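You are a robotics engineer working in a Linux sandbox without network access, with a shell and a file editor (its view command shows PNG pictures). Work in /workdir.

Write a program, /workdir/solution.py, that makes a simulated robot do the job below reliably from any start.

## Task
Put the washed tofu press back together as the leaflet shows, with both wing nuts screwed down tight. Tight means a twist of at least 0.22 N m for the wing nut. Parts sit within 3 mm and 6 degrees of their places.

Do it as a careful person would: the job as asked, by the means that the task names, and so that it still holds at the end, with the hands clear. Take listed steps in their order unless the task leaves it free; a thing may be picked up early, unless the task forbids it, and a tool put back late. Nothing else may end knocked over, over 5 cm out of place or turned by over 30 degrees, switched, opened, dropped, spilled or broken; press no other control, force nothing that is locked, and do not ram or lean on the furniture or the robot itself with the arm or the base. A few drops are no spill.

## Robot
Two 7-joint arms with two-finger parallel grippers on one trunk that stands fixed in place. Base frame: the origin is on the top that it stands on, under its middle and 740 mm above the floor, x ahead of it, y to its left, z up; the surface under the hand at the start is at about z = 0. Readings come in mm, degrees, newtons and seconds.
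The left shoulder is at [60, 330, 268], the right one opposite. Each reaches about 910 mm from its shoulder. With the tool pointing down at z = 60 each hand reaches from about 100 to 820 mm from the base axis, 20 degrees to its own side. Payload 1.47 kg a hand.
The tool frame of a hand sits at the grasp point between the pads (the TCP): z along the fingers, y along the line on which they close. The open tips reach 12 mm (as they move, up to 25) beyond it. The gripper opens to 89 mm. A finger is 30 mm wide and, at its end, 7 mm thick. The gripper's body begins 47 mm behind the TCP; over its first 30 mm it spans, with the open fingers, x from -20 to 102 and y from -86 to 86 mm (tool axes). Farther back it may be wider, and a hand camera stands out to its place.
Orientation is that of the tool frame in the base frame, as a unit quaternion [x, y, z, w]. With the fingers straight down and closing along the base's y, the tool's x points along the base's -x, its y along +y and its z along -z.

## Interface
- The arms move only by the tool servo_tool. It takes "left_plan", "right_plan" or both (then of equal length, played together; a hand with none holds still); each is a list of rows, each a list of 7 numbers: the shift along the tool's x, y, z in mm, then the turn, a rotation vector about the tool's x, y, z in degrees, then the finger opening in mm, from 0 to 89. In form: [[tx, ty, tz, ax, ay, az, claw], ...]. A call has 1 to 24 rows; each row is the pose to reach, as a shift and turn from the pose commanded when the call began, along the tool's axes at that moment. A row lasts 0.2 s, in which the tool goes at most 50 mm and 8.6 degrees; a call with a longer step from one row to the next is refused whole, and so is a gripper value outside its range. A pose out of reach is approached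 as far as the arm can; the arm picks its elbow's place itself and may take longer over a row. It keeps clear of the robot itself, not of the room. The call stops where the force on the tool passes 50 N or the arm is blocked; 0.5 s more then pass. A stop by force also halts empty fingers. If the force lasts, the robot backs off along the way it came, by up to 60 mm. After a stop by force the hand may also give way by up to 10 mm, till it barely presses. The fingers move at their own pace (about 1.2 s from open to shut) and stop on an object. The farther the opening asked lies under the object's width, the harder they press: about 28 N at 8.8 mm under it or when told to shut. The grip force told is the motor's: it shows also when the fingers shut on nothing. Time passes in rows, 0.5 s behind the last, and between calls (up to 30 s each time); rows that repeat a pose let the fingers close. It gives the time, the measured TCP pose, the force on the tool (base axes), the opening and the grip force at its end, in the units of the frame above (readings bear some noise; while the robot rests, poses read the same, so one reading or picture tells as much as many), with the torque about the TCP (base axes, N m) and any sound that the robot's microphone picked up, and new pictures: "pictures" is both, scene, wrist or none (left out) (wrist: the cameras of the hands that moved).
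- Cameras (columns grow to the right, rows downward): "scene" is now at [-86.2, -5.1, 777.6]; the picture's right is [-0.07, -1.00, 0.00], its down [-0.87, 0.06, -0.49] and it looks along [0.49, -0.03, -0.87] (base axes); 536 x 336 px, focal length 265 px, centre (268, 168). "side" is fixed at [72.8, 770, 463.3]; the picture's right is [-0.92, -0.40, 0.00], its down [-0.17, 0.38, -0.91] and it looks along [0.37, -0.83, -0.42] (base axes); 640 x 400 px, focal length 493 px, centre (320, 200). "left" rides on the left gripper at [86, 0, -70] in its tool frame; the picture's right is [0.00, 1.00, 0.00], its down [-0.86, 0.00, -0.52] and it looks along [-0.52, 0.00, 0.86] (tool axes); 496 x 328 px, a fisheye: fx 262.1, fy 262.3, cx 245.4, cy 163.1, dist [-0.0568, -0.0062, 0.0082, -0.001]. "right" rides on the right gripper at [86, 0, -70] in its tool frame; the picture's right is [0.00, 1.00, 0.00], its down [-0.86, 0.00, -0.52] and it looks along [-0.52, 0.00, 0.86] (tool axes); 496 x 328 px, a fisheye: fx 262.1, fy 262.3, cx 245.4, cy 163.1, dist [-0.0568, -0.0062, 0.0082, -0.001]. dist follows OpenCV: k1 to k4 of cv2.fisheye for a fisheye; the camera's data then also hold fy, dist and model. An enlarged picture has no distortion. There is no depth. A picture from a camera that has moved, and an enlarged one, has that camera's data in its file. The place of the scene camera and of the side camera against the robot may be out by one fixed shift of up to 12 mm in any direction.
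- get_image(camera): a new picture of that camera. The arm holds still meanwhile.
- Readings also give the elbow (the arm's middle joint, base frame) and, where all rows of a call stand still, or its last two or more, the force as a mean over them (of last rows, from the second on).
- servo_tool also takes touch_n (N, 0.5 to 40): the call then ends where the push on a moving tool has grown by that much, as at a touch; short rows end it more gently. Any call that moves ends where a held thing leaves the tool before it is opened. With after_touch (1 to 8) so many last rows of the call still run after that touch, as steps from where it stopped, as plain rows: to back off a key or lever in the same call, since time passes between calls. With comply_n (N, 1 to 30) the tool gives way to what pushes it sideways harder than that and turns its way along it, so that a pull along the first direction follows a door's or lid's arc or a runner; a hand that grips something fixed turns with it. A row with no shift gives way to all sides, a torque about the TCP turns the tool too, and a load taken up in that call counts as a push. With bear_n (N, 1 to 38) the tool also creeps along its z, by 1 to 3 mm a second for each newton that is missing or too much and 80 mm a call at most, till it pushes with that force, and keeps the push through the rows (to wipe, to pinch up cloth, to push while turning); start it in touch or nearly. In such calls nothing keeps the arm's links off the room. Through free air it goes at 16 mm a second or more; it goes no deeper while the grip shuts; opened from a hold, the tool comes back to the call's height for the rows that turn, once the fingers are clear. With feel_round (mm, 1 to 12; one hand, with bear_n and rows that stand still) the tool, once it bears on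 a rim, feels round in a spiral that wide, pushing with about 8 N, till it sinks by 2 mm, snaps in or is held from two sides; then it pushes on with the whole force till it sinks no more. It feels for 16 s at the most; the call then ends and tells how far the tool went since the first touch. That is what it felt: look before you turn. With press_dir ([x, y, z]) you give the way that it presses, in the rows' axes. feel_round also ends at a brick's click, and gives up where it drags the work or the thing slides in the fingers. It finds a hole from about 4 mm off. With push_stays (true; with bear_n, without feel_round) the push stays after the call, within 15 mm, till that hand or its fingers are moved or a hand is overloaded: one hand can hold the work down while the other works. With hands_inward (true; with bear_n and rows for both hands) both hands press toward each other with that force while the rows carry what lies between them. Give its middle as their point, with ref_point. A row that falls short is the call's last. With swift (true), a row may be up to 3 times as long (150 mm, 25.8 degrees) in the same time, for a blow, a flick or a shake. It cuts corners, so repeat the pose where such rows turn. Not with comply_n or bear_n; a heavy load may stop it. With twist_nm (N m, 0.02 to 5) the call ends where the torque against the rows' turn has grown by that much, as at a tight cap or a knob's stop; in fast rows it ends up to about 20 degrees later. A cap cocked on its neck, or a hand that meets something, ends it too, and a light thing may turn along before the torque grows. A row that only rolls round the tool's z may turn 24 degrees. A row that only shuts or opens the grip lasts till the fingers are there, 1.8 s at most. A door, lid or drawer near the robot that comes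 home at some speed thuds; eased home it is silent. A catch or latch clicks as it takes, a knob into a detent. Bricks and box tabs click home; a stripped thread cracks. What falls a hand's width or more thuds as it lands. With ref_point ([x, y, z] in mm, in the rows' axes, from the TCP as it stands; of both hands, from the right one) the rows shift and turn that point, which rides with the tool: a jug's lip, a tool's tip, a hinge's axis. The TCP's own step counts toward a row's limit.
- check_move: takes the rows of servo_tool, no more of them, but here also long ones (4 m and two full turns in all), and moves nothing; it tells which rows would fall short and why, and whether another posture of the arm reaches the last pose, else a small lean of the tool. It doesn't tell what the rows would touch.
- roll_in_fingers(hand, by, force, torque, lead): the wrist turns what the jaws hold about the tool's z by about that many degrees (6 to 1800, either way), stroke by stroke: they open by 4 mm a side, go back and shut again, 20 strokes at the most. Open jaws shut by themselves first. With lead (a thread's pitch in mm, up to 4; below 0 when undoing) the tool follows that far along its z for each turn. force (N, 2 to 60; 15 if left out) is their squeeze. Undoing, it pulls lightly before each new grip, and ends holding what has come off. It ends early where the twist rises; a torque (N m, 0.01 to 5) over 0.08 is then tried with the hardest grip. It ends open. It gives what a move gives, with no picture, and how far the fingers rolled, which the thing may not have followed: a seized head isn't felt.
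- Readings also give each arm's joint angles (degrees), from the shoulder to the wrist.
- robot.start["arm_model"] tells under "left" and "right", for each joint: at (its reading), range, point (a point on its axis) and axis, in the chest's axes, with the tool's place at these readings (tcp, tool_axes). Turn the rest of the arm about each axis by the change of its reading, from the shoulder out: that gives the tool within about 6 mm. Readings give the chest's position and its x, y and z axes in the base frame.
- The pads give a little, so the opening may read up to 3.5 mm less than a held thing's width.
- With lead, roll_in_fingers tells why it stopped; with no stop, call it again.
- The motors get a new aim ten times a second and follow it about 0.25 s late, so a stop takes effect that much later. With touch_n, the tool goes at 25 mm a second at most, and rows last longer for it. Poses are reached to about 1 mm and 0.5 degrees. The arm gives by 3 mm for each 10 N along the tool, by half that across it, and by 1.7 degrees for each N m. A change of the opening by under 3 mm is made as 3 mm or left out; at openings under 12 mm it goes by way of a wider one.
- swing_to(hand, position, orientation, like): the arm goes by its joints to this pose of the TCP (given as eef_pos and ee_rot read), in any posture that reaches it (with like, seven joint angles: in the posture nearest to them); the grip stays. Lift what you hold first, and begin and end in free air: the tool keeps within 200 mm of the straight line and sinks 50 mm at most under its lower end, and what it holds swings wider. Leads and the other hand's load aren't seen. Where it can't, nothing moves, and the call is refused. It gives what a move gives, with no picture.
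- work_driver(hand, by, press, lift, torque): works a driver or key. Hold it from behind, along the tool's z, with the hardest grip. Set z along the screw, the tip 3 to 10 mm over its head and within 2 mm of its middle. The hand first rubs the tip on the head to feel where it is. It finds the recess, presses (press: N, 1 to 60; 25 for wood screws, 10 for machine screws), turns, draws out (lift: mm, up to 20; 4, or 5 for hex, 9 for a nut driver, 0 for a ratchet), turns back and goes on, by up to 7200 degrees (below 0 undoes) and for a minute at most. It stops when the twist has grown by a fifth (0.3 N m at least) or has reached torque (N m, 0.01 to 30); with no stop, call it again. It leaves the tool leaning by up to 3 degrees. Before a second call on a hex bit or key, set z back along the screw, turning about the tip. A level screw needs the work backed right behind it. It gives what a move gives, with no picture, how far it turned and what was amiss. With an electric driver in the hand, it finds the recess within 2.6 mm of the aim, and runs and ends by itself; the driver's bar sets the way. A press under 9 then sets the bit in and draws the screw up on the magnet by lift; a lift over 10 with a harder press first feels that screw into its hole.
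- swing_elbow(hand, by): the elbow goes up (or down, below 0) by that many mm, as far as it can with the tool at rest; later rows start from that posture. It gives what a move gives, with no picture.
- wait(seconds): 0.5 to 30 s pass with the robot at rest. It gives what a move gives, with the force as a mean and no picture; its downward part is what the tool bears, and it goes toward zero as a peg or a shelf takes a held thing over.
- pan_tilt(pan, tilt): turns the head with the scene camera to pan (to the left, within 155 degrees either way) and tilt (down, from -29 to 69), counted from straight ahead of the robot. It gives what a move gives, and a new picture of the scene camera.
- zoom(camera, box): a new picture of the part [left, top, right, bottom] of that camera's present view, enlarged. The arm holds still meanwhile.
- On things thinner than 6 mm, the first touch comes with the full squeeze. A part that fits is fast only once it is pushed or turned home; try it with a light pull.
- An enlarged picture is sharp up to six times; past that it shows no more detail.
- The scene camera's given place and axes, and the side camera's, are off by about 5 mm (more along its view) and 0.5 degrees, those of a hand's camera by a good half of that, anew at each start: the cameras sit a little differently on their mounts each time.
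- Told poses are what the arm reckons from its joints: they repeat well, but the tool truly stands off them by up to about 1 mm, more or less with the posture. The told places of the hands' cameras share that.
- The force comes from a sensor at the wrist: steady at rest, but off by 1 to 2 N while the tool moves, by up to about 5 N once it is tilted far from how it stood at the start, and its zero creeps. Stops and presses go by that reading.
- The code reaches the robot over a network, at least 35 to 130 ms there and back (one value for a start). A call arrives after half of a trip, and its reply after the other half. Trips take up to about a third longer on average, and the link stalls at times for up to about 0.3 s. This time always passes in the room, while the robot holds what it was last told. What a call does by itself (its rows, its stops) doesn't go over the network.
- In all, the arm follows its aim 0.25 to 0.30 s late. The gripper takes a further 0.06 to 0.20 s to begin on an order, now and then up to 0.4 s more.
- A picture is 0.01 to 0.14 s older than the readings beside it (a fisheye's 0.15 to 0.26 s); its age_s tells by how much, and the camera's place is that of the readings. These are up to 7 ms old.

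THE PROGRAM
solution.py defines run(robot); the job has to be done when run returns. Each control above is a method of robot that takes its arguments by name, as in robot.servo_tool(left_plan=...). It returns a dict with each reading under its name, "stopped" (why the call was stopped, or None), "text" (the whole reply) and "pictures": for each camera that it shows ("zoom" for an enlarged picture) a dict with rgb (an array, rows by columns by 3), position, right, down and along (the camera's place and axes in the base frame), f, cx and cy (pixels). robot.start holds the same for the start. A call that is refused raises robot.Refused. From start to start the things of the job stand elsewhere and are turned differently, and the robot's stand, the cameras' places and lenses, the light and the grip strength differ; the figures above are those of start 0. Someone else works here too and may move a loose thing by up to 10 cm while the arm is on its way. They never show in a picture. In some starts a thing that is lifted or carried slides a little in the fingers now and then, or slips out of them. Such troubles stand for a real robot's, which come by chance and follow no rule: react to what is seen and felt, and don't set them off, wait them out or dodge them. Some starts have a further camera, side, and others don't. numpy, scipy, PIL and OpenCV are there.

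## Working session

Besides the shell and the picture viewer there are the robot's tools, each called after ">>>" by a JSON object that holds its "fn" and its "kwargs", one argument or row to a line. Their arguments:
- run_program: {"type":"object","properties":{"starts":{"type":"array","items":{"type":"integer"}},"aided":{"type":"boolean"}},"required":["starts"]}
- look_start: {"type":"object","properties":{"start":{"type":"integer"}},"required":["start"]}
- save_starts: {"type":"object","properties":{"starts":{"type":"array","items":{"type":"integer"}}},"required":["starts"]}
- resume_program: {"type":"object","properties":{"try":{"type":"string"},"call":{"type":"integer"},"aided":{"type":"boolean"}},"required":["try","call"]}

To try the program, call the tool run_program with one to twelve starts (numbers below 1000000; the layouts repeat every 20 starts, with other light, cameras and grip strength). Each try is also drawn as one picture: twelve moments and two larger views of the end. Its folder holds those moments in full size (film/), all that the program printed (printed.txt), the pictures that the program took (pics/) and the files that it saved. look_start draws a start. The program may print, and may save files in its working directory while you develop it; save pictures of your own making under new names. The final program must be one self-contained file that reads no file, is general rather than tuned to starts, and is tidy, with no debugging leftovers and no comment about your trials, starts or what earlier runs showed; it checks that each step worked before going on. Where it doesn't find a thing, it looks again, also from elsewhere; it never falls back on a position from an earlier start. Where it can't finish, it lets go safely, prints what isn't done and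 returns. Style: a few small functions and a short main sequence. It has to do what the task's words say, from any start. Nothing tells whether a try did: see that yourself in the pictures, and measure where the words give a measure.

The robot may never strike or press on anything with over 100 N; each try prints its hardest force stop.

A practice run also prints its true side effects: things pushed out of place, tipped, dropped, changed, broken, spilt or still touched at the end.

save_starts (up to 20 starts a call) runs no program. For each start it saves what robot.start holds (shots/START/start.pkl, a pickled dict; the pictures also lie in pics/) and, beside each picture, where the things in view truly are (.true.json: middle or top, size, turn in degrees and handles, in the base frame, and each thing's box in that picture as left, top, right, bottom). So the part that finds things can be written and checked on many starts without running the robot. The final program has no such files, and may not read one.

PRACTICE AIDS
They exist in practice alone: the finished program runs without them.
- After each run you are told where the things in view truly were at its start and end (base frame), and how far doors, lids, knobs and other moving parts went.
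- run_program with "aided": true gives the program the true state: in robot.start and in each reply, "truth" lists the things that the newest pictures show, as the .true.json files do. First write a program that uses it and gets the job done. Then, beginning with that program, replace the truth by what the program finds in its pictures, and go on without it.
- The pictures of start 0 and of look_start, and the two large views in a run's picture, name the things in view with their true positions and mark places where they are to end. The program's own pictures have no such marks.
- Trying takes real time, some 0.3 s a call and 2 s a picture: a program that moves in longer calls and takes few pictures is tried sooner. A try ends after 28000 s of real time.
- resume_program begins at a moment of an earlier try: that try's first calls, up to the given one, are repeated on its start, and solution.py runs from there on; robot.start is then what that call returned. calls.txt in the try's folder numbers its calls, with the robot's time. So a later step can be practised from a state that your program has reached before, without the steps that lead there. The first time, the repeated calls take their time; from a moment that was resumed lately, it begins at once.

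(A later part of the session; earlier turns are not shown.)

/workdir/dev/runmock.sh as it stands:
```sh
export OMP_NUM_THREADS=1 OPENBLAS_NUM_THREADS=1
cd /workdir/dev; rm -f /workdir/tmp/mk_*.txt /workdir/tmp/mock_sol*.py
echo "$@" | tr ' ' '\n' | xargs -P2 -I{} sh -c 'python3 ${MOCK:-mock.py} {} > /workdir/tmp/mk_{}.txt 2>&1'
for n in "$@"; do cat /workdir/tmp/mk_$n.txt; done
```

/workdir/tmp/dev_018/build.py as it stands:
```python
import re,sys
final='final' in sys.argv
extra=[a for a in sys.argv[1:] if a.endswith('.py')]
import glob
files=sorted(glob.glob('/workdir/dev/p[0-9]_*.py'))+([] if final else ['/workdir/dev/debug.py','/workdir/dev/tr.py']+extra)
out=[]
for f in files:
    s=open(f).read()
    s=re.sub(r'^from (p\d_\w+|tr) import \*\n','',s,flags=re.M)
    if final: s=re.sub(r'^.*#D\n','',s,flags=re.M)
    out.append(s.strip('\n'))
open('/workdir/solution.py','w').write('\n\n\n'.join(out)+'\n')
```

```bash
cd /workdir/dev; cat p7*.py p9*.py
```

```text
from p6_cell import *
# ---------------------------------------------------------------- looking

TABLE = ((20, -600), (620, 600))
LOOKOUTS = ((270, 370), (310, -360), (330, 0), (130, 170), (130, -170), (480, 330), (480, -330), (150, 480), (150, -480))
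SURE, LIKELY = 0.68, 0.55
HOVER, OVER_STUDS = 65.0, STUD_TOP + 14


def surest(sightings):
    return max(sightings, key=lambda sighting: sighting.merit)


def square(middle, half):
    return middle[:2] - half, middle[:2] + half


def outward(arm, point):
    return np.degrees(np.arctan2(*(point[1::-1] - arm.shoulder[1::-1])))


def face(cell, arm, point, distance, slants):
    """Aims the hand's camera at the point with the first of these swivels and leans that works, if any does."""
    for swivel, lean in slants:
        eye = pointing_down(0, 0, 0, outward(arm, point) + swivel, lean) @ MOUNT
        eye[:3, 3] = point - distance * eye[:3, 2]
        if clearance(apply(eye @ inv(MOUNT), cell.carried(arm)), cell.obstacles(), 30) > 25:
            try:
                cell.travel(arm, eye @ inv(MOUNT))
                return True
            except NoWay:
                pass
    return False


def face_anyhow(cell, point, distance, first_swivel=0):
    """Gives the arm that then looks at the point, or None."""
    slants = [(first_swivel + swivel, lean) for swivel in (0, 50, -50, 110, -110) for lean in (0, 20, 35)]
    arms = [cell.holder()] if cell.holder() else sorted(cell.arms, key=lambda arm: norm(arm.aim[:3, 3] - point))
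    return next((arm for arm in arms if face(cell, arm, point, distance, slants)), None)


def overview(cell):
    """The table as the head sees it, joined from enlarged tiles."""
    for arm in cell.arms:
        cell.park(arm)
    whole = View(cell.robot.pan_tilt(pan=0, tilt=62)["pictures"]["scene"])
    volume = box_corners((-20, 900), (-640, 660), (0, 60))
    pixels = np.clip(whole.project(volume), 0, whole.shown.shape[::-1])
    xs, ys = (np.linspace(low, high, count).tolist() for low, high, count in zip(pixels.min(0), pixels.max(0), (5, 4)))
    blockers = cell.frame[:1] + [item for arm in cell.arms for item in cell.parked[arm]]
    tiles = [cell.robot.zoom(camera="scene", box=[xs[i], ys[j], xs[i + 1], ys[j + 1]])["pictures"]["zoom"]
             for i in range(4) for j in range(3)]
    view = overhead([View(tile, blockers=blockers) for tile in tiles], volume, 0.9)
    view.pose = cell.head_correction @ view.pose
    return view


def lookout(cell, spot, swivel=0):
    """The surroundings of the spot as a hand sees them from high up, or None."""
    point = np.array([*spot[:2], 0.0])
    arm = face_anyhow(cell, point, 440, swivel)
    if arm is None:
        return None
    camera = arm.pose @ MOUNT
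    tiles = [arm.look(apply(camera, 400 * box_corners((0, 0.72 * x), (-0.1, y), [1])), settle=(x, y) == (-1, -0.8))
             for x in SIDES for y in (-0.8, 0.6)]
    return overhead(tiles, box_corners(*zip(*square(point, 330)), (0, 70)), 0.9)


def adopt(thing, sighting):
    """Takes the sighting for true, unless it is doubtful or the thing has often been sought there in vain."""
    merit, pose = sighting
    note("locate", thing.kind.name, merit, *([] if pose is None else [pose[:3, 3], yaw_of(pose), tilt_of(pose)]))  #D
    if merit > SURE and sum(gap_between(pose, earlier)[0] < 15 for earlier in thing.sought_at) < 3:
        thing.pose = pose


def pick_out(cell, things, view, area, askew=False):
    """Notes the poses of those unknown things that the view shows."""
    for thing in things:
        if thing.pose is None:
            adopt(thing, locate(thing.kind, view, area, cell.occluders(thing), askew))
    dump("pick_out", view, cell.around())  #D


def trace(cell, thing, view):
    """Looks for a lost part straight below where it was, and leaning or lying on other things round there."""
    last, others = thing.sought_at[-1], cell.occluders(thing)
    lowest = apply(last, thing.kind.corners)[:, 2].min()
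    sightings = [examine(thing.kind, raised(last, -fall), view, (3, 3, 5, 4, 4, 3), others) for fall in np.arange(0, lowest, 10)]
    sightings = [sighting for sighting in sightings if plausible(thing.kind, sighting.pose, others)]
    adopt(thing, surest(sightings + [locate(thing.kind, view, square(last[:3, 3], 150), others, True)]))
    dump("trace", view, cell.around())  #D


def seek(cell, thing):
    """Looks for the thing from several sides where it was last, then with the head, then from further places."""
    last = [pose[:2, 3] for pose in thing.sought_at[-1:]]
    spots = sorted(np.array(LOOKOUTS), key=lambda spot: sum(norm(spot - place) for place in last))
    looks = [(place, swivel) for place in last for swivel in (0, 100, -100)]
    for count, (spot, swivel) in enumerate(looks + [(None, 0)] + [(spot, swivel) for swivel in (0, 90) for spot in spots]):
        view = lookout(cell, spot, swivel) if spot is not None else None if cell.holder() else overview(cell)
        if view is not None:
            pick_out(cell, [thing], view, TABLE if spot is None else square(spot, 250))
            if thing.pose is None and thing.kind in PARTS and count < len(looks):
                trace(cell, thing, view)
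            elif thing.kind in PARTS and swivel:
                pick_out(cell, [thing], view, square(spot, 150), True)
        if thing.pose is not None:
            return
    raise Trouble(f"the {thing.kind.name} is nowhere to be seen")


def refind(cell, arm, thing):
    """Looks at the thing from where the hand is; it is lost if it doesn't show there."""
    kind, others = thing.kind, cell.occluders(thing)
    view = arm.look(apply(thing.pose, kind.middle + box_corners(*zip(-kind.extent - 6, kind.extent + 6))))
    guesses = [thing.pose @ turn("z", roll) for roll in ((0, -20, 20, -38, 38) if kind is NUT else (0,))]
    spread = (2, 2, 2, 6, 6, 6) if kind is NUT else (4, 4, 4, 4, 4, 3)
    best = surest(examine(kind, guess, view, spread, others) for guess in guesses)
    if best.merit < SURE:
        best = surest([best, locate(kind, view, square(thing.middle, 50), others)])
    dump("refind", view, [(kind, best.pose)], kind.name, best.merit, untwist(inv(thing.pose) @ best.pose), others=others)  #D
    if best.merit > LIKELY:
        thing.pose = best.pose
    else:
        thing.lose()


def seek_base(cell, arm):
    """Finds the base anew, as one shape with all that sits on it."""
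    before, whole = cell.base.pose, Kind("press")
    whole.rods, whole.twins = BASE.rods, [np.eye(4)]
    for kind, seat in [(BASE, np.eye(4))] + [(thing.kind, thing.seat) for thing in cell.seated()]:
        whole.include(kind, seat)
    press = Thing(whole, before)
    press.lose()
    arm.line(raised(arm.aim, max(0, OVER_STUDS + 20 - apply(arm.aim, cell.carried(arm))[:, 2].min())))
    cell.set_base(None)
    try:
        seek(cell, press)
        pose = min((press.pose @ twin for twin in BASE.twins), key=lambda twin: gap_between(twin, before)[1])
        before = upright(*pose[:2, 3], 0, yaw_of(pose))
    finally:
        cell.set_base(before)


def measure_base(cell, arm, view):
    """Corrects the base's pose from the view; where it has been moved, finds it anew and tells so."""
    before, others = cell.base.pose, cell.occluders(cell.base)
    pose, share, _ = fit(BASE, before, [view], (1.5, 1.5, 0.7, 0.2, 0.2, 0.7), others)
    if share < LIKELY:
        farther, more, _ = fit(BASE, before, [view], (6, 6, 1, 0.3, 0.3, 3), others)
        pose, share = (farther, more) if more > share + 0.12 else (pose, share)
    dump("base", view, [(BASE, pose)], share, untwist(inv(before) @ pose), others=others)  #D
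    if share > 0.42:
        cell.set_base(pose)
    elif not any(examine(thing.kind, thing.pose, view, (1.5, 1.5, 1, 1, 1, 1), cell.occluders(thing)).merit > SURE
                 for thing in cell.seated()):
        seek_base(cell, arm)
        return False
    return True


def calibrate(cell, arm):
    """Finds how the hand's camera sits on its mount, from views of the base from several sides."""
    base, sightings, spread = cell.base, [], (9, 9, 6, 1, 1, 2)
    for slants in (((-110, 0), (-90, 10), (-130, 20)), ((0, 20), (30, 30), (-30, 30)),
                   ((110, 0), (90, 10), (130, 20)), ((0, -15), (40, -15), (-40, -15), (0, 0))):
        if face(cell, arm, base.pose[:3, 3], 310, slants):
            view = arm.look(base.outline)
            guess = fit(BASE, base.pose, [view], spread, cell.occluders(base))[0]
            pose, share, information = fit(BASE, guess, [view], spread, cell.occluders(base))
            dump("cal", view, [(BASE, pose)], share)  #D
            if share < LIKELY:
                seek_base(cell, arm)
                raise Trouble("the base was not where it had been")
            sightings.append((view.told, inv(view.pose) @ pose, information))

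    def stand(x):
        return upright(*base.pose[:2, 3], 0, yaw_of(base.pose)) @ upright(*x[6:8], 0, x[8])

    def misfits(x):
        rows = [x[:6] / (3, 3, 5, 0.3, 0.3, 0.3)]
        for told, seen, information in sightings:
            doubt = np.linalg.cholesky(inv(information) + np.diag(np.repeat([0.15, 0.03], 3) ** 2))
            rows.append(np.linalg.solve(doubt, untwist(inv(stand(x)) @ told @ twist(x[:6]) @ seen)))
        return np.concatenate(rows)

    best = least_squares(misfits, np.zeros(9))
    note("calibrated", arm.name, best.x, best.cost)  #D
    if len(sightings) < 3 or best.cost > 400:
        raise Trouble(f"the {arm.name} camera's views of the base don't agree")
    arm.correction, base.pose = twist(best.x[:6]), stand(best.x)


def align_head(cell, view):
    """Shifts the head's camera so that the base shows where the hands found it."""
    pose, share, _ = fit(BASE, cell.base.pose, [view], (9, 9, 12, 0.7, 0.7, 2))
    for _ in range(2 if share > SURE else 0):
        correction = shift(*(cell.base.pose - pose)[:3, 3])
        view.pose, cell.head_correction = correction @ view.pose, correction @ cell.head_correction
        pose = fit(BASE, correction @ pose, [view], (4, 4, 12, 0.7, 0.7, 1))[0]
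    note("head", share, cell.head_correction[:3, 3])  #D


def find_boards(cell, view):
    """A board is told by the walls that stand in its cleats."""
    for kind, wall_kind, slots in ((FIRST_BOARD, LONG_WALL, (shift(0, 15, 8), shift(0, 95, 8))),
                                   (SECOND_BOARD, SHORT_WALL, (upright(-95, -65, 8, 90), upright(-30, -65, 8, 90)))):
        (board,) = cell.of(kind)
        walls = [upright(*wall.pose[:2, 3], 8, yaw_of(wall.pose)) for wall in cell.of(wall_kind) if wall.pose is not None]
        guesses = [wall @ twin @ inv(slot) for wall in walls for twin in wall_kind.twins for slot in slots]
        if board.pose is None and guesses:
            merit, pose = surest(examine(kind, guess, view, (5, 5, 1, 0.3, 0.3, 1.5), cell.occluders(board)) for guess in guesses)
            note("board", merit, pose[:3, 3], yaw_of(pose))  #D
            board.pose = upright(*pose[:2, 3], 0, yaw_of(pose)) if merit > LIKELY else None


def sharpen(cell, view):
    """Improves the poses of the loose things that the view shows well."""
    for thing in cell.of(*PARTS, *BOARDS):
        if thing.pose is not None:
            flat = thing.kind in BOARDS
            merit, pose = examine(thing.kind, thing.pose, view, (3, 3, 0.3, 0.1, 0.1, 1) if flat else (3, 3, 3, 3, 3, 2),
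                                  cell.occluders(thing))
            if merit > SURE:
                note("sharpen", thing.kind.name, merit, apply(pose, thing.kind.middle) - thing.middle)  #D
                thing.pose = pose
from p8_parts import *
# ---------------------------------------------------------------- the wing nuts

THREAD_START, PITCH = 124.7, 1.25
STROKE, LAG, FORK, FORK_OPEN = 230.0, 27.0, 20.5, 56.0
SNUG, TIGHT = 0.1, 0.32
NUT_STEPS = [Step(NUT, shift(side * STUD_X, 0, THREAD_START), STUD_TOP - THREAD_START, 0, 4) for side in SIDES]
HUB_GRASPS = [Grasp(shift(z=2) @ turn("x", 180) @ turn("z", spin) @ shift(z=-finger_reach(18)), 18, 0) for spin in (0, 180)]


def stands(nut):
    return tilt_of(nut.pose) < 12


def even_out(nut):
    """Takes the wings as level and the nut as resting on the table or a board, as near as it does."""
    lowest, tips = nut.outline[:, 2].min(), apply(nut.pose, (0, 0, 17))
    ground = 0 if lowest < 4 else 8 if lowest < 12 else lowest
    if stands(nut):
        nut.pose = upright(*nut.pose[:2, 3], ground, yaw_of(nut.pose))
    elif tilt_of(nut.pose) < 168:
        heading = np.degrees(np.arctan2(nut.pose[0, 2], -nut.pose[1, 2]))
        nut.pose = upright(*tips[:2], tips[2] + ground - lowest, heading) @ turn("x", tilt_of(nut.pose)) @ shift(z=-17)
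    return ground


def tipping_plans(cell, nut):
    """Ways to take a lying nut by its wing tips and set it down tipped up, or first at a handier place."""
    level = Thing(NUT, nut.pose)
    ground, tilt = even_out(level), tilt_of(nut.pose)
    over = upright(*apply(level.pose, (0, 0, 17))[:2], ground + 1.5 + finger_reach(41), yaw_of(level.pose))
    grasps = [Grasp(inv(level.pose) @ over @ shift(y=-offset) @ turn("x", 180) @ turn("z", spin), 41, abs(offset - 5) / 4, play)
              for offset in (-9, -5, 0, 5, 9, 12) for spin in (90, -90) for play in (13, 9)]
    grasps = [grasp._replace(cost=grasp.cost + 3 * (grasp.play < 13)) for grasp in grasps]
    nut.pose = level.pose
    plans = shifting_plans(cell, nut, free_places(cell, nut, turn("x", max(0, tilt - 63))), grasps, 70)
    if not plans or plans[0].cost > DETOUR + 5:
        places = [place for place in free_places(cell, nut, turn("x", tilt)) if place[0, 2] > 0.4]
        plans += [plan._replace(cost=plan.cost + DETOUR) for plan in shifting_plans(cell, nut, places, grasps)]
    return sorted((plan for plan in plans if plan.cost < 28), key=lambda plan: plan.cost)


def sweep(cell, arm, stud):
    """The cost of a stroke at the stud, the tool's yaw at which it starts, and the arm's posture halfway."""
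    hand, options = hand_shape(round(FORK_OPEN)).skin, []
    place = *stud[:2, 3], BAR_TOP + 4 + finger_reach(FORK)
    obstacles = [(thing.kind, thing.pose) for thing in cell.of(LEAFLET) if thing.pose is not None] + cell.frame
    for swivel in (0, 20, -20, 40, -40):
        start = outward(arm, stud[:3, 3]) + swivel + STROKE / 2
        tools = [pointing_down(*place, start - angle) for angle in np.linspace(0, STROKE, 9)]
        angles, costs = cell.postures(arm, tools)
        room = min(clearance(apply(tool, hand), obstacles, 30) for tool in tools)
        options.append((costs.max() + abs(swivel) / 20 + (30 - room if room > 8 else np.inf), start))
    return min(options)


def turn_nut(arm, degrees, limit, pace=20, **options):
    """Turns the hand clockwise; tells whether the twist grew by the limit."""
    count = int(np.clip(np.ceil(degrees / pace), 1, 24))
    arm.play([[0, 0, 0, 0, 0, degrees * (row + 1) / count, arm.opening] for row in range(count)], twist_nm=limit, **options)
    note("turn", degrees, limit, str(arm.reply["stopped"])[:60], arm.pose[2, 3], arm.angles[6], arm.reading("force"), str(arm.reading("wrist_torque")), arm.gap)  #D
    return bool(arm.reply["stopped"])


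def start_nut(cell, nut, step):
    """Brings the nut from wherever it is onto its stud and gives it the first turn."""
    def planner(cell, nut):
        if not stands(nut):
            return tipping_plans(cell, nut)
        even_out(nut)
        stud = cell.base.pose @ step.seat
        able = [arm for arm in cell.arms if sweep(cell, arm, stud)[0] < np.inf]
        plans = plans_for(cell, nut, nut.pose, [stud @ turn("z", yaw) for yaw in range(0, 360, 60)], HUB_GRASPS)
        return ([plan for plan in plans if plan.arm in able]
                or shifting_plans(cell, nut, [place for place in free_places(cell, nut, np.eye(4))
                                              if norm((place - nut.pose)[:2, 3]) > 200], HUB_GRASPS))

    if not cell.holder(nut):
        fetch(cell, nut, planner)
    arm = cell.holder(nut)
    yaw = sweep(cell, arm, cell.base.pose @ step.seat)[1] + yaw_of(turn("x", 180) @ arm.hold)
    insert(cell, arm, step.seat @ turn("z", yaw - yaw_of(cell.base.pose)), step)
    turn_nut(arm, STROKE, 0.2, bear_n=3)
    nut.pose = upright(*(cell.base.pose @ step.seat)[:3, 3], yaw_of(arm.load_pose) + LAG)
    nut.step, nut.seat, nut.turned_by, arm.held = step, inv(cell.base.pose) @ nut.pose, arm, None
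    arm.fingers(FORK_OPEN)
    measure_nut(cell, arm, nut)


def measure_nut(cell, arm, nut):
    """Looks how far down its stud the nut is and how its wings stand, from where the hand is or else from the side."""
    for swivel in (None, 40, -40):
        if swivel is not None:
            if not face(cell, arm, nut.middle, 230, [(swivel, 0), (swivel, 15), (0, 0)]):
                continue
            measure_base(cell, arm, arm.look(cell.base.outline))
        view = arm.look(apply(nut.pose, box_corners((-24, 24), (-24, 24), (-10, 26))))
        for yaws, spread, least in (((0, -25, 25), (1, 1, 1.5, 1, 1, 8), SURE), (range(0, 180, 20), (2, 2, 4, 3, 3, 8), LIKELY)):
            merit, pose = surest(examine(NUT, nut.pose @ turn("z", yaw), view, spread, cell.occluders(nut)) for yaw in yaws)
            dump("nut", view, [(NUT, pose)], merit, pose[2, 3], untwist(inv(nut.pose) @ pose))  #D
            if merit > least and tilt_of(pose) < 8 and pose[2, 3] < THREAD_START + 4:
                nut.pose = upright(*pose[:3, 3], yaw_of(pose))
                nut.seat = inv(cell.base.pose) @ nut.pose
                return
    nut.lose()
    raise Trouble("a wing nut is not on its stud")


def fork(cell, arm, nut, start):
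    """Sets the jaws on either side of the nut's wings; gives the degrees that are left of the stroke."""
    def astride():
        return pointing_down(*nut.pose[:2, 3], nut.pose[2, 3] + 4 + finger_reach(FORK), start - spent) @ inv(arm.bias)

    spent = (start - yaw_of(nut.pose)) % 180
    if norm((astride() - arm.aim)[:3, 3]) > 6:
        arm.fingers(FORK_OPEN)
        cell.travel(arm, raised(astride(), 30))
        measure_nut(cell, arm, nut)
        spent += (start - spent - yaw_of(nut.pose) + 90) % 180 - 90
        cell.travel(arm, raised(astride(), 30))
        if not arm.line(astride(), 4, touch_n=5):
            raise Trouble("the jaws don't get round a wing nut")
    else:
        back = (yaw_of(astride()) - yaw_of(arm.aim) + 60) % 360 - 60
        move, count = untwist(inv(arm.aim) @ astride())[:3], int(abs(back) / 22) + 1
        arm.play([[*move * (row + 1) / count, 0, 0, -back * (row + 1) / count, FORK_OPEN] for row in range(count)])
        arm.go(astride())
    arm.fingers(FORK)
    return STROKE - spent


def stroke(cell, arm, nut, start, torque, most):
    """Turns the nut by one stroke, in small steps once it resists; gives the torque that it took."""
    degrees = min(fork(cell, arm, nut, start), most + LAG)
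    idle, before, taken = arm.reading("wrist_torque")[2], yaw_of(arm.pose), [0.0]

    def turned():
        return (before - yaw_of(arm.pose) + 20) % 360 - 20

    if turn_nut(arm, degrees, min(torque, 0.2), pace=10 if nut.pose[2, 3] < BAR_TOP + 1.2 else 20):
        while max(taken) < torque and turned() < degrees and len(taken) < 16:
            arm.play([[0, 0, 0, 0, 0, 1 if taken[-1] > 0.15 else 2, FORK]] * 3)
            taken.append(arm.reading("wrist_torque")[2] - idle)
            note("  step", taken[-1], turned(), arm.gap, arm.reading("finger_force"))  #D
        note("steps", idle, np.array(taken), turned())  #D
    nut.pose = nut.pose @ turn("z", -max(0, turned() - LAG))
    arm.fingers(FORK_OPEN)
    measure_nut(cell, arm, nut)
    return max(taken)


def screw(cell, nut, torque, down_to=0.0):
    """Screws the nut down its stud until it takes the torque, or until it is down to that height."""
    arm = nut.turned_by
    start = sweep(cell, arm, nut.pose)[1]
    for _ in range(24):
        left = (nut.pose[2, 3] - down_to) / PITCH * 360
        if left < 40:
            return
        if stroke(cell, arm, nut, start, torque, left) >= 0.9 * torque:
            if nut.pose[2, 3] < BAR_TOP + 3:
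                return
            raise Trouble("a wing nut binds above the cross bar")
    raise Trouble("a wing nut doesn't get tight")


# ---------------------------------------------------------------- the job

def persist(cell, action, *arguments):
    """Tries the action until it works, clearing up after each failure; gives up when it no longer gets on."""
    failures = collections.Counter()
    while True:
        try:
            if failures:
                take_stock(cell)
            return action(cell, *arguments)
        except Trouble as trouble:
            note("TROUBLE", trouble)  #D
            print(f"That didn't work: {trouble}.")
            stage = len(cell.seated())
            failures[stage] += 1
            if failures[stage] == 12:
                raise
            if not isinstance(trouble, Moved):
                clear_up(cell)


def clear_up(cell):
    """Lifts the hands out of the work, and puts down what they still hold."""
    for arm in cell.arms:
        try:
            arm.check_hold()
            arm.line(raised(arm.aim, np.clip(OVER_STUDS + 30 - arm.aim[2, 3], 0, 60)), 10)
            if arm.held:
                put_aside(cell, arm)
        except Trouble as trouble:
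            note("TROUBLE in clearing up", trouble)  #D
            print(f"While clearing up: {trouble}.")


def take_stock(cell):
    """Finds the parts that have been lost. Long walls that nothing locks yet may have been hit, and are checked anew."""
    lost = [thing for thing in cell.of(*PARTS) if thing.pose is None and thing.sought_at]
    for thing in lost:
        seek(cell, thing)
    if lost and all(thing.kind is not SHORT_WALL for thing in cell.seated()):
        for wall in cell.of(LONG_WALL):
            wall.seat = wall.step = None


def survey(cell):
    view = overview(cell)
    pick_out(cell, cell.of(LEAFLET, BASE), view, TABLE)
    if cell.base.pose is None:
        seek(cell, cell.base)
    for arm in cell.arms:
        persist(cell, calibrate, arm)
    align_head(cell, view)
    pick_out(cell, cell.of(*PARTS), view, TABLE)
    find_boards(cell, view)
    for spot in np.array(LOOKOUTS[1::-1]):
        view = lookout(cell, spot)
        if view is not None:
            sharpen(cell, view)
            pick_out(cell, cell.of(*PARTS), view, square(spot, 250))
            find_boards(cell, view)


def part_for(cell, step):
    """The thing that has been put on in that step, or else the nearest loose one of its kind."""
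    place = (cell.base.pose @ step.seat)[:3, 3]
    things = [thing for thing in cell.of(step.kind) if thing.step is step or thing.step is None]
    return min(things, key=lambda thing: (thing.step is None, not cell.holder(thing),
                                          np.inf if thing.pose is None else norm(thing.middle - place)))


def build(cell):
    """Does those of the leaflet's steps that are still open."""
    for step in STEPS:
        thing = part_for(cell, step)
        if thing.step is None:
            assemble(cell, thing, step)
            cell.forget_refusals()
            save(cell, step.kind.name)  #D


def fasten(cell):
    """Runs the first nut down to the bar and the second till it is snug, then tightens them in turn."""
    for step, down_to in zip(NUT_STEPS, (BAR_TOP + 0.2, 0)):
        nut = part_for(cell, step)
        if nut.step is None:
            start_nut(cell, nut, step)
            cell.forget_refusals()
        screw(cell, nut, SNUG, down_to)
        save(cell, "nut")  #D
    for torque, step in itertools.product((0.6 * TIGHT, TIGHT, TIGHT), NUT_STEPS):
        screw(cell, part_for(cell, step), torque)


def withdraw(cell):
    """Lowers whatever a hand still holds until it rests, lets go, and takes both hands away."""
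    for arm in cell.arms:
        try:
            if arm.held:
                arm.line(raised(arm.aim, -arm.aim[2, 3]), 5, touch_n=4)
                let_go(arm)
            cell.park(arm)
        except Trouble as trouble:
            print(f"While withdrawing: {trouble}.")
            arm.line(raised(arm.aim, 100))


def run(robot):
    cell = Cell(robot)
    try:
        survey(cell)
        persist(cell, build)
        persist(cell, fasten)
        print("The press is together and both wing nuts are tight.")
    except Trouble as trouble:
        missing = [thing.kind.name for thing in cell.of(*PARTS) if thing.seat is None]
        print(f"Not done: {trouble}. The wing nuts are not tight. Not in place: {', '.join(missing) or 'nothing'}.")
    withdraw(cell)
```

```bash
cd /workdir/dev; cat p8*.py; cat build.py debug.py tr.py res.py
```

```text
from p7_look import *
# ---------------------------------------------------------------- getting hold of things

LAY_DOWN, DETOUR = "lay down", 8


def grip(arm, thing, grasp):
    """Shuts the fingers; where they meet something of another width, opens them again."""
    arm.fingers(grasp.width - 10)
    note("grip", arm.gap, arm.reading("force"))  #D
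    if abs(arm.gap - grasp.width) > 3.5:
        arm.fingers(grasp.width + grasp.play)
        return False
    arm.held, arm.hold, arm.width = thing, inv(grasp.tool), arm.gap
    return True


def pick(arm, thing, grasp):
    """Goes down on the thing from above it and lifts it; tells whether it is then in the hand."""
    tool, opening = thing.pose @ grasp.tool @ inv(arm.bias), min(OPEN, grasp.width + grasp.play)
    arm.fingers(opening)
    if arm.line(raised(tool, 8), 5, touch_n=6):
        if thing.kind is NUT:
            arm.line(raised(tool, -5), 1, touch_n=2.5)
            arm.go(raised(arm.aim, finger_reach(grasp.width) - finger_reach(opening) + 0.5))
        else:
            arm.line(tool, 2.5, touch_n=6)
    note("down", str(arm.reply["stopped"])[:18], (arm.pose - tool)[:3, 3])  #D
    taken = arm.pose[2, 3] - tool[2, 3] < 3.5 and grip(arm, thing, grasp)
    arm.line(raised(arm.aim, 15), 5)
    arm.check_hold()
    arm.go(raised(tool, 50))
    return taken


def take(cell, thing, planner):
    """Looks closely at the thing and picks it up by the best of the planner's plans; gives that plan, or None."""
    seen_from, misses = None, 0
    for _ in range(14):
        if thing.pose is None:
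            seek(cell, thing)
            seen_from = None
        plans = planner(cell, thing)
        if not plans:
            arm = face_anyhow(cell, thing.middle, 280) if seen_from is None else None
            if arm is None:
                break
        else:
            arm, grasp, angles = plans[0][1:4]
            note("plan", thing.kind.name, arm.name, plans[0].cost, untwist(grasp.tool), angles, plans[0].sequel is not None)  #D
            try:
                cell.travel(arm, raised(thing.pose @ grasp.tool, HOVER), angles)
                if not arm.reaches(thing.pose @ grasp.tool):
                    raise NoWay("out of reach")
            except NoWay as trouble:
                note("refused", trouble)  #D
                arm.refused.append(angles)
                continue
            if seen_from is not None and gap_between(seen_from, arm.aim)[0] < 25:
                if pick(arm, thing, grasp):
                    thing.sought_at.clear()
                    return plans[0]
                misses += 1
                if misses == 2:
                    arm.refused.append(angles)
                if misses == 4:
                    break
        if arm.opening < OPEN:
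            arm.fingers(OPEN)
        refind(cell, arm, thing)
        seen_from = arm.aim
    return None


def measure_hold(cell, arm, view):
    """Finds how the thing lies in the fingers, between which it may have slid."""
    thing, closing = arm.held, np.abs(arm.hold[1, :3]) > 0.7
    for slide, swivel in ((2.5, 3), (8, 8), (25, 12)):
        spread = np.r_[np.where(closing, 0.6, slide), np.where(closing, swivel, 3 if thing.kind is NUT else 0.7)]
        pose, share, _ = fit(thing.kind, view.tool @ arm.hold, [view], spread, cell.around())
        dump("hold", view, [(thing.kind, pose)], share, untwist(inv(view.tool @ arm.hold) @ pose))  #D
        if share > 0.45:
            arm.hold, thing.pose = inv(view.tool) @ pose, pose
            return
    raise Trouble(f"the {thing.kind.name} can't be made out in the hand")


def let_go(arm):
    thing, thing.pose = arm.held, arm.load_pose
    arm.held = None
    arm.fingers(arm.width + (18 if thing.kind is NUT else 7))
    arm.line(raised(arm.aim, 35), 10)


def lay_down(cell, arm, target):
    """Lowers what the hand holds at the target until it touches, and lets go."""
    thing, goal = arm.held, target @ inv(arm.hold) @ inv(arm.bias)
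    cell.travel(arm, raised(goal, 25), descent=25)
    if arm.line(raised(goal, 5), 4, touch_n=4):
        arm.line(raised(goal, -12), 1.2, touch_n=2)
    let_go(arm)
    thing.pose = thing.kind.settled(target)


def put_aside(cell, arm):
    """Stands what the hand holds on a free place."""
    places = free_places(cell, arm.held, arm.held.kind.settled(arm.load_pose))
    tools = [raised(place, 4) @ inv(arm.hold) for place in places]
    hand = swept_hand(round(arm.width), 8)
    costs = [crowding(hand, tool, cell.obstacles()) for tool in tools] + cell.postures(arm, tools, 110)[1] if tools else []
    if min(costs, default=np.inf) == np.inf:
        raise NoWay(f"there is no room for the {arm.held.kind.name}")
    lay_down(cell, arm, places[np.argmin(costs)])


def shifting_plans(cell, thing, places, grasps, steepest=50):
    """Ways to take the thing and lay it down at one of the places."""
    plans = plans_for(cell, thing, thing.pose, [raised(place, 5) for place in places], grasps, steepest)
    return [plan._replace(target=raised(plan.target, -5), sequel=LAY_DOWN) for plan in plans]


def pushes(cell, thing):
    """Headings and distances by which the thing could be pushed into the open, the best first."""
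    obstacles, skin, options = cell.obstacles(thing), apply(raised(thing.pose, 3), thing.kind.skin[::2]), []
    least, feet = clearance(skin, obstacles, 2) - 1.5, np.array([arm.shoulder[:2] for arm in cell.arms] + [(0, 0)])
    halos = [np.vstack([skin + way * out + (0, 0, up) for out, up in ((9, 0), (17, 0), (25, 0), (50, 60))])
             for way in circle((0, 0, 0), 1, 8)]
    for heading in yaw_of(thing.pose) + np.arange(0, 360, 22.5):
        for distance in range(15, 200, 15):
            move = apply(turn("z", heading), (distance, 0, 0))
            spot = (thing.middle + move)[:2]
            if clearance(skin + move, obstacles, 2) < least or max(*(TABLE[0] - spot), *(spot - TABLE[1])) > -20 - distance / 3:
                break
            blocked = np.mean([clearance(halo + move, obstacles, 1) < 0 for halo in halos])
            cramped = max(0, 190 - norm(feet - spot, axis=1).min()) + max(0, 130 - spot[0])
            options.append((12 * np.sqrt(blocked) + distance / 30 + cramped / 8, heading, distance))
    return sorted(options)


def pushers(cell, thing, heading, distance):
    """Ways for the shut fingers to make that push: the cost, and the tool's poses at the start and the end."""
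    line, hand, obstacles = upright(*thing.middle[:2], 0, heading), swept_hand(0, 0), cell.obstacles(thing)
    skin = apply(inv(line) @ thing.pose, thing.kind.skin)
    skin = skin[np.abs(skin[:, 1]) < 20]
    back = skin[:, 0].min()
    rear = skin[skin[:, 0] < back + 15, 2]
    heights = [rear.min() + lift for lift in (2, 6, 10, 12) if rear.min() + lift < rear.max() - 3]
    leans = [(0, 0, 0)] + [lean for angle in (20, 36) for lean in circle((0, 0, 0), angle, 8)]
    for lean, yaw in itertools.product(leans, (90, -90)):
        tip = twist([0, 0, 0, *lean]) @ pointing_down(0, 0, finger_reach(0), yaw)
        tip = raised(tip, -apply(tip, hand_shape(0).corners)[:, 2].min())
        for height in heights:
            tools = [line @ shift(x, 0, height) @ tip
                     for x in np.linspace(back - 12 - abs(lean[1]) / 3, back + distance - 3, 3 + distance // 25)]
            cost = abs(lean[0]) / 25 + abs(lean[1]) / 15 + (height - rear.min()) / 4
            for tool in [*tools, raised(tools[0], HOVER)]:
                cost += crowding(hand, tool, obstacles) / len(tools) if cost < np.inf else 0
            if cost < np.inf and thing.kind.distance(apply(inv(thing.pose) @ tools[0], hand)).min() > 1.5:
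                yield cost, tools[0], tools[-1]
                break


def nudge(cell, thing):
    """Pushes a thing that can't be taken where it lies into the open."""
    best, tried = (np.inf,), set()
    for cost, heading, distance in pushes(cell, thing):
        if cost + 4 > best[0]:
            break
        ways = [] if heading in tried else list(pushers(cell, thing, heading, distance))
        for arm in cell.arms if ways else ():
            tried.add(heading)
            angles, costs = cell.postures(arm, [first for _, first, _ in ways], 80)
            ends, reached = arm.chain.solve(np.array([last for *_, last in ways]), angles)
            costs += np.where(reached, cell.tightness(arm, ends), np.inf) + [cost + way[0] for way in ways]
            k = costs.argmin()
            best = min(best, (costs[k], arm, angles[k], *ways[k][1:]), key=lambda option: option[0])
    if best[0] == np.inf:
        raise Trouble(f"the {thing.kind.name} lies where it can be neither taken nor pushed")
    _, arm, angles, first, last = best
    note("nudge", thing.kind.name, best[0], arm.name, thing.middle, (last - first)[:2, 3], slant(first), angles)  #D
    arm.fingers(0)
    arm.refused.append(angles)
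    cell.travel(arm, raised(first, HOVER), angles)
    if arm.line(raised(first, 30)) and arm.line(first, 4, touch_n=4):
        if arm.line(last, 4, touch_n=5):
            arm.refused.pop()
        way = (arm.aim - first)[:3, 3] * (1, 1, 0)
        thing.pose = shift(*unit(way) * max(0, norm(way) - 8)) @ thing.pose
        arm.line(shift(*-3 * unit(way)) @ arm.aim)
    arm.line(raised(arm.aim, HOVER))


def meeting(cell, first, second):
    """Where one hand can pass a thing to the other, each leaning to its own side; or None."""
    giver, taker = first.grasp.tool, second.grasp.tool
    hands = [hand_shape(min(OPEN, round(first.grasp.width + play))) for play in (0, 12)]
    comer = apply(inv(giver) @ taker, swept_hand(second.grasp.width, 20))
    if giver[:3, 2] @ taker[:3, 2] > 0.5 or min(hand.distance(comer).min() for hand in hands) < 10:
        return None
    axes = [unit(giver[:3, 2] + taker[:3, 2]), unit(giver[:3, 2] - taker[:3, 2])]
    pose = shift(360, 0, 230)
    pose[:3, :3] = Rotation.align_vectors([(0, 0, -1), (0, -first.arm.side, 0)], axes)[0].as_matrix()
    costs = [cell.postures(plan.arm, [pose @ plan.grasp.tool @ shift(z=-back) for back in (0, 90)])[1] for plan in (first, second)]
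    return pose if np.max(costs) < 8 else None


def handover_plans(cell, thing, targets):
    """A plan whose target is a meeting with the other hand and whose sequel is that hand's plan."""
    grasps = [grasp for grasp in grasps_of(thing.kind) if np.abs(grasp.tool[:3, 2]).max() > 0.99]
    firsts = plans_for(cell, thing, thing.pose, [thing.pose], grasps, breadth=20)
    seconds = [plan for target in targets if firsts for plan in plans_for(cell, thing, target, [target], grasps, breadth=20)]
    pairs = sorted(((first, second) for first in firsts for second in seconds if first.arm is not second.arm
                    and abs(first.grasp.tool[0, 3] - second.grasp.tool[0, 3]) > 45),
                   key=lambda pair: pair[0].cost + pair[1].cost)
    for first, second in pairs[:3000]:
        pose = meeting(cell, first, second)
        if pose is not None:
            return [first._replace(target=pose, sequel=second)]
    return []


def hand_over(cell, giver, pose, plan):
    """Passes the held thing to the other hand at the meeting pose."""
    thing, taker = giver.held, plan.arm
    cell.travel(giver, pose @ inv(giver.hold))
    measure_hold(cell, giver, giver.look(apply(giver.load_pose, thing.kind.corners)))
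    taker.fingers(plan.grasp.width + 20)
    cell.travel(taker, thing.pose @ plan.grasp.tool @ shift(z=-90))
    measure_hold(cell, giver, giver.look(thing.outline))
    tool = thing.pose @ plan.grasp.tool @ inv(taker.bias)
    taker.go(tool @ shift(z=-45))
    if not (taker.line(tool, 4, touch_n=4) and grip(taker, thing, plan.grasp)):
        taker.go(tool @ shift(z=-90))
        raise Trouble(f"the {thing.kind.name} could not be handed over")
    giver.held = None
    giver.fingers(giver.width + 12)
    giver.go(giver.aim @ shift(z=-90))
    taker.check_hold()


def fetch(cell, thing, planner):
    """Gets the thing into a hand, after as much shifting, pushing or passing as that takes; gives the last plan."""
    for _ in range(10):
        plan = take(cell, thing, planner)
        if plan is None:
            if thing.pose is not None:
                nudge(cell, thing)
        elif plan.sequel is None:
            return plan
        elif plan.sequel is LAY_DOWN:
            lay_down(cell, plan.arm, plan.target)
        else:
            hand_over(cell, plan.arm, plan.target, plan.sequel)
            return plan.sequel
    raise Trouble(f"the {thing.kind.name} can't be got hold of")


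# ---------------------------------------------------------------- the wooden parts

# Heights over the seat: at the entry a part first meets the others, at the release the hand can go no lower,
# and from the lodge on it can't miss its seat.
Step = collections.namedtuple("Step", "kind seat entry release lodge")
STEPS = [Step(FLOOR, shift(z=24), 9, 0, 2.5),
         *[Step(LONG_WALL, shift(0, 37 * side, 19), 5, 0, 2.2) for side in SIDES],
         *[Step(SHORT_WALL, upright(76 * side, 0, 24, 90), 55, 19, 23) for side in SIDES],
         Step(LID, shift(z=36), 43, 0, 35),
         Step(BAR, shift(z=BAR_TOP - 16), 35, 0, 26)]


def line_up(cell, arm, seat, entry):
    """Brings the held part to just over its seat, by what the hand's camera shows of both; tells if it got there."""
    thing, height = arm.held, max(OVER_STUDS - seat[2, 3], entry + 20)
    cell.travel(arm, raised(cell.base.pose @ seat @ inv(arm.hold), height), descent=height - entry)
    for _ in range(5):
        view = arm.look(np.vstack([apply(cell.base.pose, BASE.points), apply(arm.load_pose, thing.kind.corners)]))
        measure_hold(cell, arm, arm.look(thing.outline, False) if thing.kind is NUT else view)
        if not measure_base(cell, arm, view):
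            raise Moved("the base has been moved")
        error = untwist(inv(cell.base.pose @ seat) @ thing.pose)
        note("error", error)  #D
        if norm(error[:2]) < 0.35 and abs(error[5]) * thing.kind.extent[0] < 25 and abs(error[2]) < entry + 10:
            break
        goal = raised(cell.base.pose @ seat @ inv(arm.hold), entry + 6) @ inv(view.tool) @ arm.aim
        if not (arm.line(raised(goal, max(error[2] - entry - 6, 4)), 10) and arm.line(goal, 15)):
            arm.check_hold()
            arm.refused.append(arm.angles)
            return False
    return True


def lower(cell, arm, seat, step):
    """Lowers the held part into its seat, feeling round for it if need be; tells whether it lodged."""
    def height():
        return arm.load_pose[2, 3] - (cell.base.pose @ seat)[2, 3]

    hand, goal = swept_hand(round(arm.width), 6), cell.base.pose @ seat @ inv(arm.hold)
    stops = [stop for stop in np.arange(-3, step.lodge) if clearance(apply(raised(goal, max(stop, 0)), hand), cell.obstacles()) > 1]
    if not stops:
        raise Trouble(f"the {step.kind.name} is held so that the hand is in the way")
    arm.line(raised(arm.aim, stops[0] - height()), 2.5, touch_n=6)
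    note("lowered", stops[0], str(arm.reply["stopped"])[:18], untwist(inv(cell.base.pose @ seat) @ arm.load_pose))  #D
    arm.check_hold()
    if height() > step.lodge:
        down = (-arm.aim[2, :3]).tolist()
        arm.play([[0, 0, 0, 0, 0, 0, arm.opening]] * 2, bear_n=9, feel_round=3, press_dir=down)
        note("felt", str(arm.reply["stopped"])[20:60], untwist(inv(cell.base.pose @ seat) @ arm.load_pose))  #D
        arm.check_hold()
    return height() <= step.lodge


def insert(cell, arm, seat, step):
    for _ in range(3):
        if line_up(cell, arm, seat, step.entry) and lower(cell, arm, seat, step):
            return
    raise Trouble(f"the {step.kind.name} doesn't go in")


def misfit(cell, thing, seat):
    """How far the thing is from the seat: sideways, in height and in degrees."""
    place = min((cell.base.pose @ seat @ twin for twin in thing.kind.twins), key=lambda pose: gap_between(pose, thing.pose)[1])
    offset = thing.middle - apply(place, thing.kind.middle)
    return np.array([norm(offset[:2]), offset[2], gap_between(place, thing.pose)[1]])


def sits(cell, arm, thing, seat):
    """Looks whether the thing sits in the seat, first from where the hand is if that is near, then from the sides."""
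    arm.fingers(OPEN)
    near, merit = norm((arm.aim - cell.base.pose)[:2, 3]) < 150 and arm.line(raised(arm.aim, 45)), 0
    for swivel in (None, 70, -70):
        if near if swivel is None else face(cell, arm, cell.base.pose[:3, 3], 330, [(swivel, -10), (swivel, 10), (0, 0)]):
            thing.pose = cell.base.pose @ seat if merit < SURE else thing.pose
            view = arm.look(cell.base.outline)
            if not measure_base(cell, arm, view):
                continue
            merit, thing.pose = surest(examine(thing.kind, raised(cell.base.pose @ seat, lift), view, (2, 2, 3, 2, 2, 2),
                                               cell.occluders(thing)) for lift in (0, 8, 18))
            dump("sits", view, [(thing.kind, thing.pose)], merit, misfit(cell, thing, seat), others=cell.occluders(thing))  #D
            if merit > 0.45 and (np.abs(misfit(cell, thing, seat)) < (2.6, 1.8, 3)).all():
                return True
    if merit < LIKELY:
        thing.lose()
    return False


def press_home(cell, arm, thing):
    """Pushes on the middle of the thing's top with shut fingers."""
    top = apply(thing.pose, thing.kind.skin)
    top = top[norm(top[:, :2] - thing.middle[:2], axis=1) < 14, 2].max()
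    tools = [pointing_down(*thing.middle[:2], top + finger_reach(0), yaw_of(thing.pose) + yaw) for yaw in range(0, 360, 90)]
    angles, costs = cell.postures(arm, tools, 60)
    costs += [crowding(swept_hand(0, 0), raised(tool, -3), cell.obstacles(thing)) for tool in tools]
    note("press_home", thing.kind.name, costs)  #D
    if costs.min() < np.inf:
        tool = tools[costs.argmin()]
        arm.fingers(0)
        cell.travel(arm, raised(tool, 30), angles[costs.argmin()])
        arm.line(raised(tool, -20), 3, touch_n=10)
        arm.go(raised(tool, 35), 10)


def settles(cell, thing, step):
    """Whether the thing is in its seat, or goes there when it is pressed."""
    arm = min(cell.arms, key=lambda arm: norm((arm.aim - cell.base.pose)[:3, 3]))
    for press in (False, True):
        if thing.pose is None or (misfit(cell, thing, step.seat) > (4, step.lodge + 3, 12)).any():
            return False
        if press:
            press_home(cell, arm, thing)
        if sits(cell, arm, thing, step.seat):
            return True
    return False


def assemble(cell, thing, step):
    """Brings the part from wherever it is into its seat."""
    kind, grasps = thing.kind, grasps_of(thing.kind)

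    def planner(cell, thing):
        targets = [raised(cell.base.pose @ step.seat @ twin, step.release) for twin in kind.twins]
        leeway = 0.6 * np.degrees(np.arctan2(kind.extent[1], kind.extent[2]))
        righted = (place for twin in kind.twins[::2] for tilt in (0, -leeway, leeway)
                   for place in free_places(cell, thing, turn("x", tilt) @ twin))
        return (plans_for(cell, thing, thing.pose, targets, grasps)
                or shifting_plans(cell, thing, righted, grasps)
                or handover_plans(cell, thing, targets)
                or shifting_plans(cell, thing, free_places(cell, thing, kind.settled(thing.pose)), grasps))

    if cell.holder(thing) or not settles(cell, thing, step):
        if not cell.holder(thing):
            plan = fetch(cell, thing, planner)
            thing.aimed_at = inv(cell.base.pose) @ raised(plan.target, -step.release)
        arm = cell.holder(thing)
        insert(cell, arm, thing.aimed_at, step)
        let_go(arm)
        if not settles(cell, thing, step):
            raise Trouble(f"the {kind.name} doesn't sit in its place")
    thing.step, thing.seat, thing.pose = step, step.seat, cell.base.pose @ step.seat
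import re,sys
final='final' in sys.argv
dest=([a[4:] for a in sys.argv if a.startswith('out=')]+['/workdir/solution.py'])[0]
extra=[a for a in sys.argv[1:] if a.endswith('.py') and not a.startswith('out=')]
import glob
files=sorted(glob.glob('/workdir/dev/p[0-9]_*.py'))+([] if final else ['/workdir/dev/debug.py','/workdir/dev/tr.py']+extra)
out=[]
for f in files:
    s=open(f).read()
    s=re.sub(r'^from (p\d_\w+|tr) import \*\n','',s,flags=re.M)
    if final: s=re.sub(r'^.*#D\n','',s,flags=re.M)
    out.append(s.strip('\n'))
open(dest,'w').write('\n\n\n'.join(out)+'\n')
import pickle
np.set_printoptions(suppress=True,linewidth=200,precision=2)
_log=open('log.txt','w'); _n=[0]
def _fmt(a):
    if isinstance(a,np.ndarray): return '['+' '.join('%.2f'%v if abs(v)<20 else '%.0f'%v for v in a.ravel())+']'
    if isinstance(a,float): return '%.2f'%a
    return str(a)
def note(*a): print(*map(_fmt,a),file=_log,flush=True)
def dump(tag,view,items,*a,others=()):
    _n[0]+=1
    note('#%d'%_n[0],tag,*a)
    im=view.rgb[...,::-1].astype(np.uint8).copy()
    for shape,pose in items:
        p,w=view.visible_edges(shape,pose,others)
        if not len(p): continue
        px,n,o,st=view.match_edges(apply(pose,p),w@pose[:3,:3].T,2.5)
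        for q,oo,s in zip(px.round().astype(int),o,st): im[q[1],q[0]]=(0,220,0) if s>3 and abs(oo)<1 else (0,0,255)
    cv2.imwrite('d%03d.png'%_n[0],im)
    pickle.dump(dict(rgb=view.rgb.astype(np.uint8),told=view.told,pose=view.pose,f=view.f,centre=view.centre,gap=getattr(view,'gap',None),items=[(s.name,p) for s,p in items],others=[(s.name,p) for s,p in others]),open('d%03d.pkl'%_n[0],'wb'))
_s=[0]
def save(cell,tag=''):
    _s[0]+=1
    t=max(a.reply.get('t',0) for a in cell.arms)
    note('SAVED state%d'%_s[0],tag,'t',t)
    pickle.dump([(t.kind.name, t.pose, t.seat) for t in cell.things] + [a.correction for a in cell.arms]+[cell.head_correction], open("state%d.pkl"%_s[0], "wb"))
import re
def heard(arm):
    r=arm.reply
    m=re.search(r'.{0,60}(sound|heard|thud|crack|click|microphone).{0,100}',r.get('text',''))
    if m: note('HEARD t',r.get('t'),m.group(0))
    st=str(r['stopped'])
    if r['stopped'] and 'torque grew' not in st and 'changed by as much' not in st: note('STOP t',r.get('t'),st[:170])
from p9_nuts import *
KINDS={'tofu press base':BASE,'slotted floor':FLOOR,'long side wall':LONG_WALL,'short end wall':SHORT_WALL,'pressing lid':LID,'cross bar':BAR,'wing nut':NUT,'tofu press leaflet':LEAFLET,'first tofu press board':FIRST_BOARD,'second tofu press board':SECOND_BOARD}
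def from_truth(things):
    out=[]
    for t in things:
        k=KINDS.get(t['name'])
        if k is None: continue
        c=t['centre']; P=upright(*c,t['yaw'])
        if k is NUT and t['tilt']>45: P=P@turn('x',90)
        if k is LEAFLET: P=upright(c[0],c[1],0,t['yaw']+90)@shift(-96.5)
        else: P=P@shift(z=-t['size'][2]/2)
        out.append(Thing(k,P))
    return out
def resumed(robot,run,start,name='state'):
    st=pickle.load(open('/workdir/shots/%d/start.pkl'%(start%20),'rb')); st.update({k:v for k,v in robot.start.items() if k!='pictures'}); robot.start=st
    cell=Cell(robot); S=pickle.load(open('/workdir/runs/%s/%s.pkl'%(run,name),'rb'))
    byname={k.name:k for k in KINDS.values()}
    cell.things=[]
    for n,p,seat in S[:13]:
        cell.things.append(Thing(byname[n],p)); cell.things[-1].seat=seat
    for a,c in zip(cell.arms,S[13:15]): a.correction=c; a.opening=min(OPEN,round(a.gap))
    if len(S)>15: cell.head_correction=S[15]
    return cell
```

```bash
cd /workdir/dev; time bash runmock.sh 0 2
```

```text
0 cpu 73 calls 364 slr:l19 lol:l4 lol:l3 shl:l8 shl:r8 lid:r4 crr:r4 wit:r7 wit:r5 wit:r5 wit:r18 wit:r22 wit:r5 wit:r5
     refused the left arm has no free way
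     refused out of reach
2 cpu 60 calls 401 slr:l13 lol:r4 lol:l3 shl:l8 shl:r8 lid:r4 crr:r3 wit:r23 wit:r4 wit:r4 wit:l23 wit:l6 wit:l3 wit:l4
     nudge wing nut 23.38 right [57 227 9.00] [45 -43] 36.00 [41 42 48 120 -115 19.61 -45]
real	1m14.514s
user	2m14.623s
sys	0m0.908s
```

```bash
cd /workdir/dev; python3 build.py; (nohup bash runmock.sh 1 3 4 5 6 7 8 9 10 11 12 13 14 15 16 17 18 19 > /workdir/tmp/mock_all.txt 2>&1 &) ; sleep 420; cat /workdir/tmp/mk_*.txt
```

```text
1 cpu 146 calls 431 slr:l13 lol:l4 lol:l4 shl:l8 shl:l8 lid:r5 crr:r3 wit:l23 wit:l5 wit:l3 wit:l7 wit:r16 wit:r26 wit:r17 wit:r4 wit:l4
     nudge wing nut 12.02 left [200 403 9.00] [-35 17.71] 36.00 [-37 -2.15 0.06 158 17.31 59 11.97]
     refused out of reach
     nudge wing nut 3.87 right [264 -361 17.00] [7.22 23] 36.00 [-17.03 4.58 0.00 148 0.31 63 0.24]
     nudge wing nut 4.19 right [269 -346 17.00] [-31 -2.67] 20.00 [-0.98 -2.44 -0.15 154 -2.83 48 86]
10 cpu 74 calls 371 slr:l13 lol:r5 lol:l3 shl:l8 shl:l8 lid:r5 crr:r4 wit:l18 wit:l6 wit:l3 wit:r20 wit:r4 wit:r4
3 cpu 66 calls 377 slr:l10 lol:l4 lol:l3 shl:l8 shl:l8 lid:r4 crr:r3 wit:l22 wit:l4 wit:l5 wit:r13 wit:r4 wit:r4
     nudge wing nut 4.72 left [254 324 17.00] [6.41 23] 36.00 [12.51 2.29 -0.01 151 -1.98 63 -1.51]
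4 cpu 63 calls 370 slr:l13 lol:l5 lol:l5 shl:l8 shl:l8 lid:r4 crr:r3 wit:l18 wit:l3 wit:r4 wit:r14 wit:l4 wit:l4
5 cpu 91 calls 414 slr:l8 lol:l4 lol:l4 shl:l8 shl:l9 lid:r4 crr:r3 wit:l24 wit:r13 wit:r6 wit:r4 wit:r5 wit:r17 wit:r4 wit:r5
     nudge wing nut 16.94 left [79 231 9.00] [97 -46] 36.00 [116 26 32 153 152 -45 -119]
     TROUBLE the left arm has no free way
     nudge wing nut 20.95 left [79 231 9.00] [97 -46] 36.00 [155 23 -11.67 151 171 -41 -144]
     refused the left arm has no free way
     nudge wing nut 9.89 right [169 188 9.00] [141 -7.38] 36.00 [68 36 0.88 104 40 59 -45]
6 cpu 75 calls 378 slr:l16 lol:l4 lol:l3 shl:l7 shl:l8 lid:r4 crr:r3 wit:l22 wit:l4 wit:l4 wit:r18 wit:r5 wit:r5
     nudge wing nut 10.67 left [174 276 9.00] [-5.13 -84] 36.00 [7.64 -7.75 0.01 165 2.85 59 1.87]
7 cpu 77 calls 394 slr:r9 lol:l3 lol:r3 shl:r7 shl:r8 lid:r4 crr:r3 wit:r9 wit:r4 wit:l4 wit:r17 wit:r19 wit:r6 wit:r4 wit:r4
     refused out of reach
8 cpu 61 calls 370 slr:r6 lol:l4 lol:l3 shl:l7 shl:l8 lid:r3 crr:r3 wit:l8 wit:r4 wit:r4 wit:l17 wit:l3 wit:l5
9 cpu 64 calls 360 slr:l14 lol:l4 lol:l4 shl:l7 shl:r8 lid:r4 crr:r3 wit:l7 wit:r4 wit:r4 wit:l15 wit:l3 wit:r3
```

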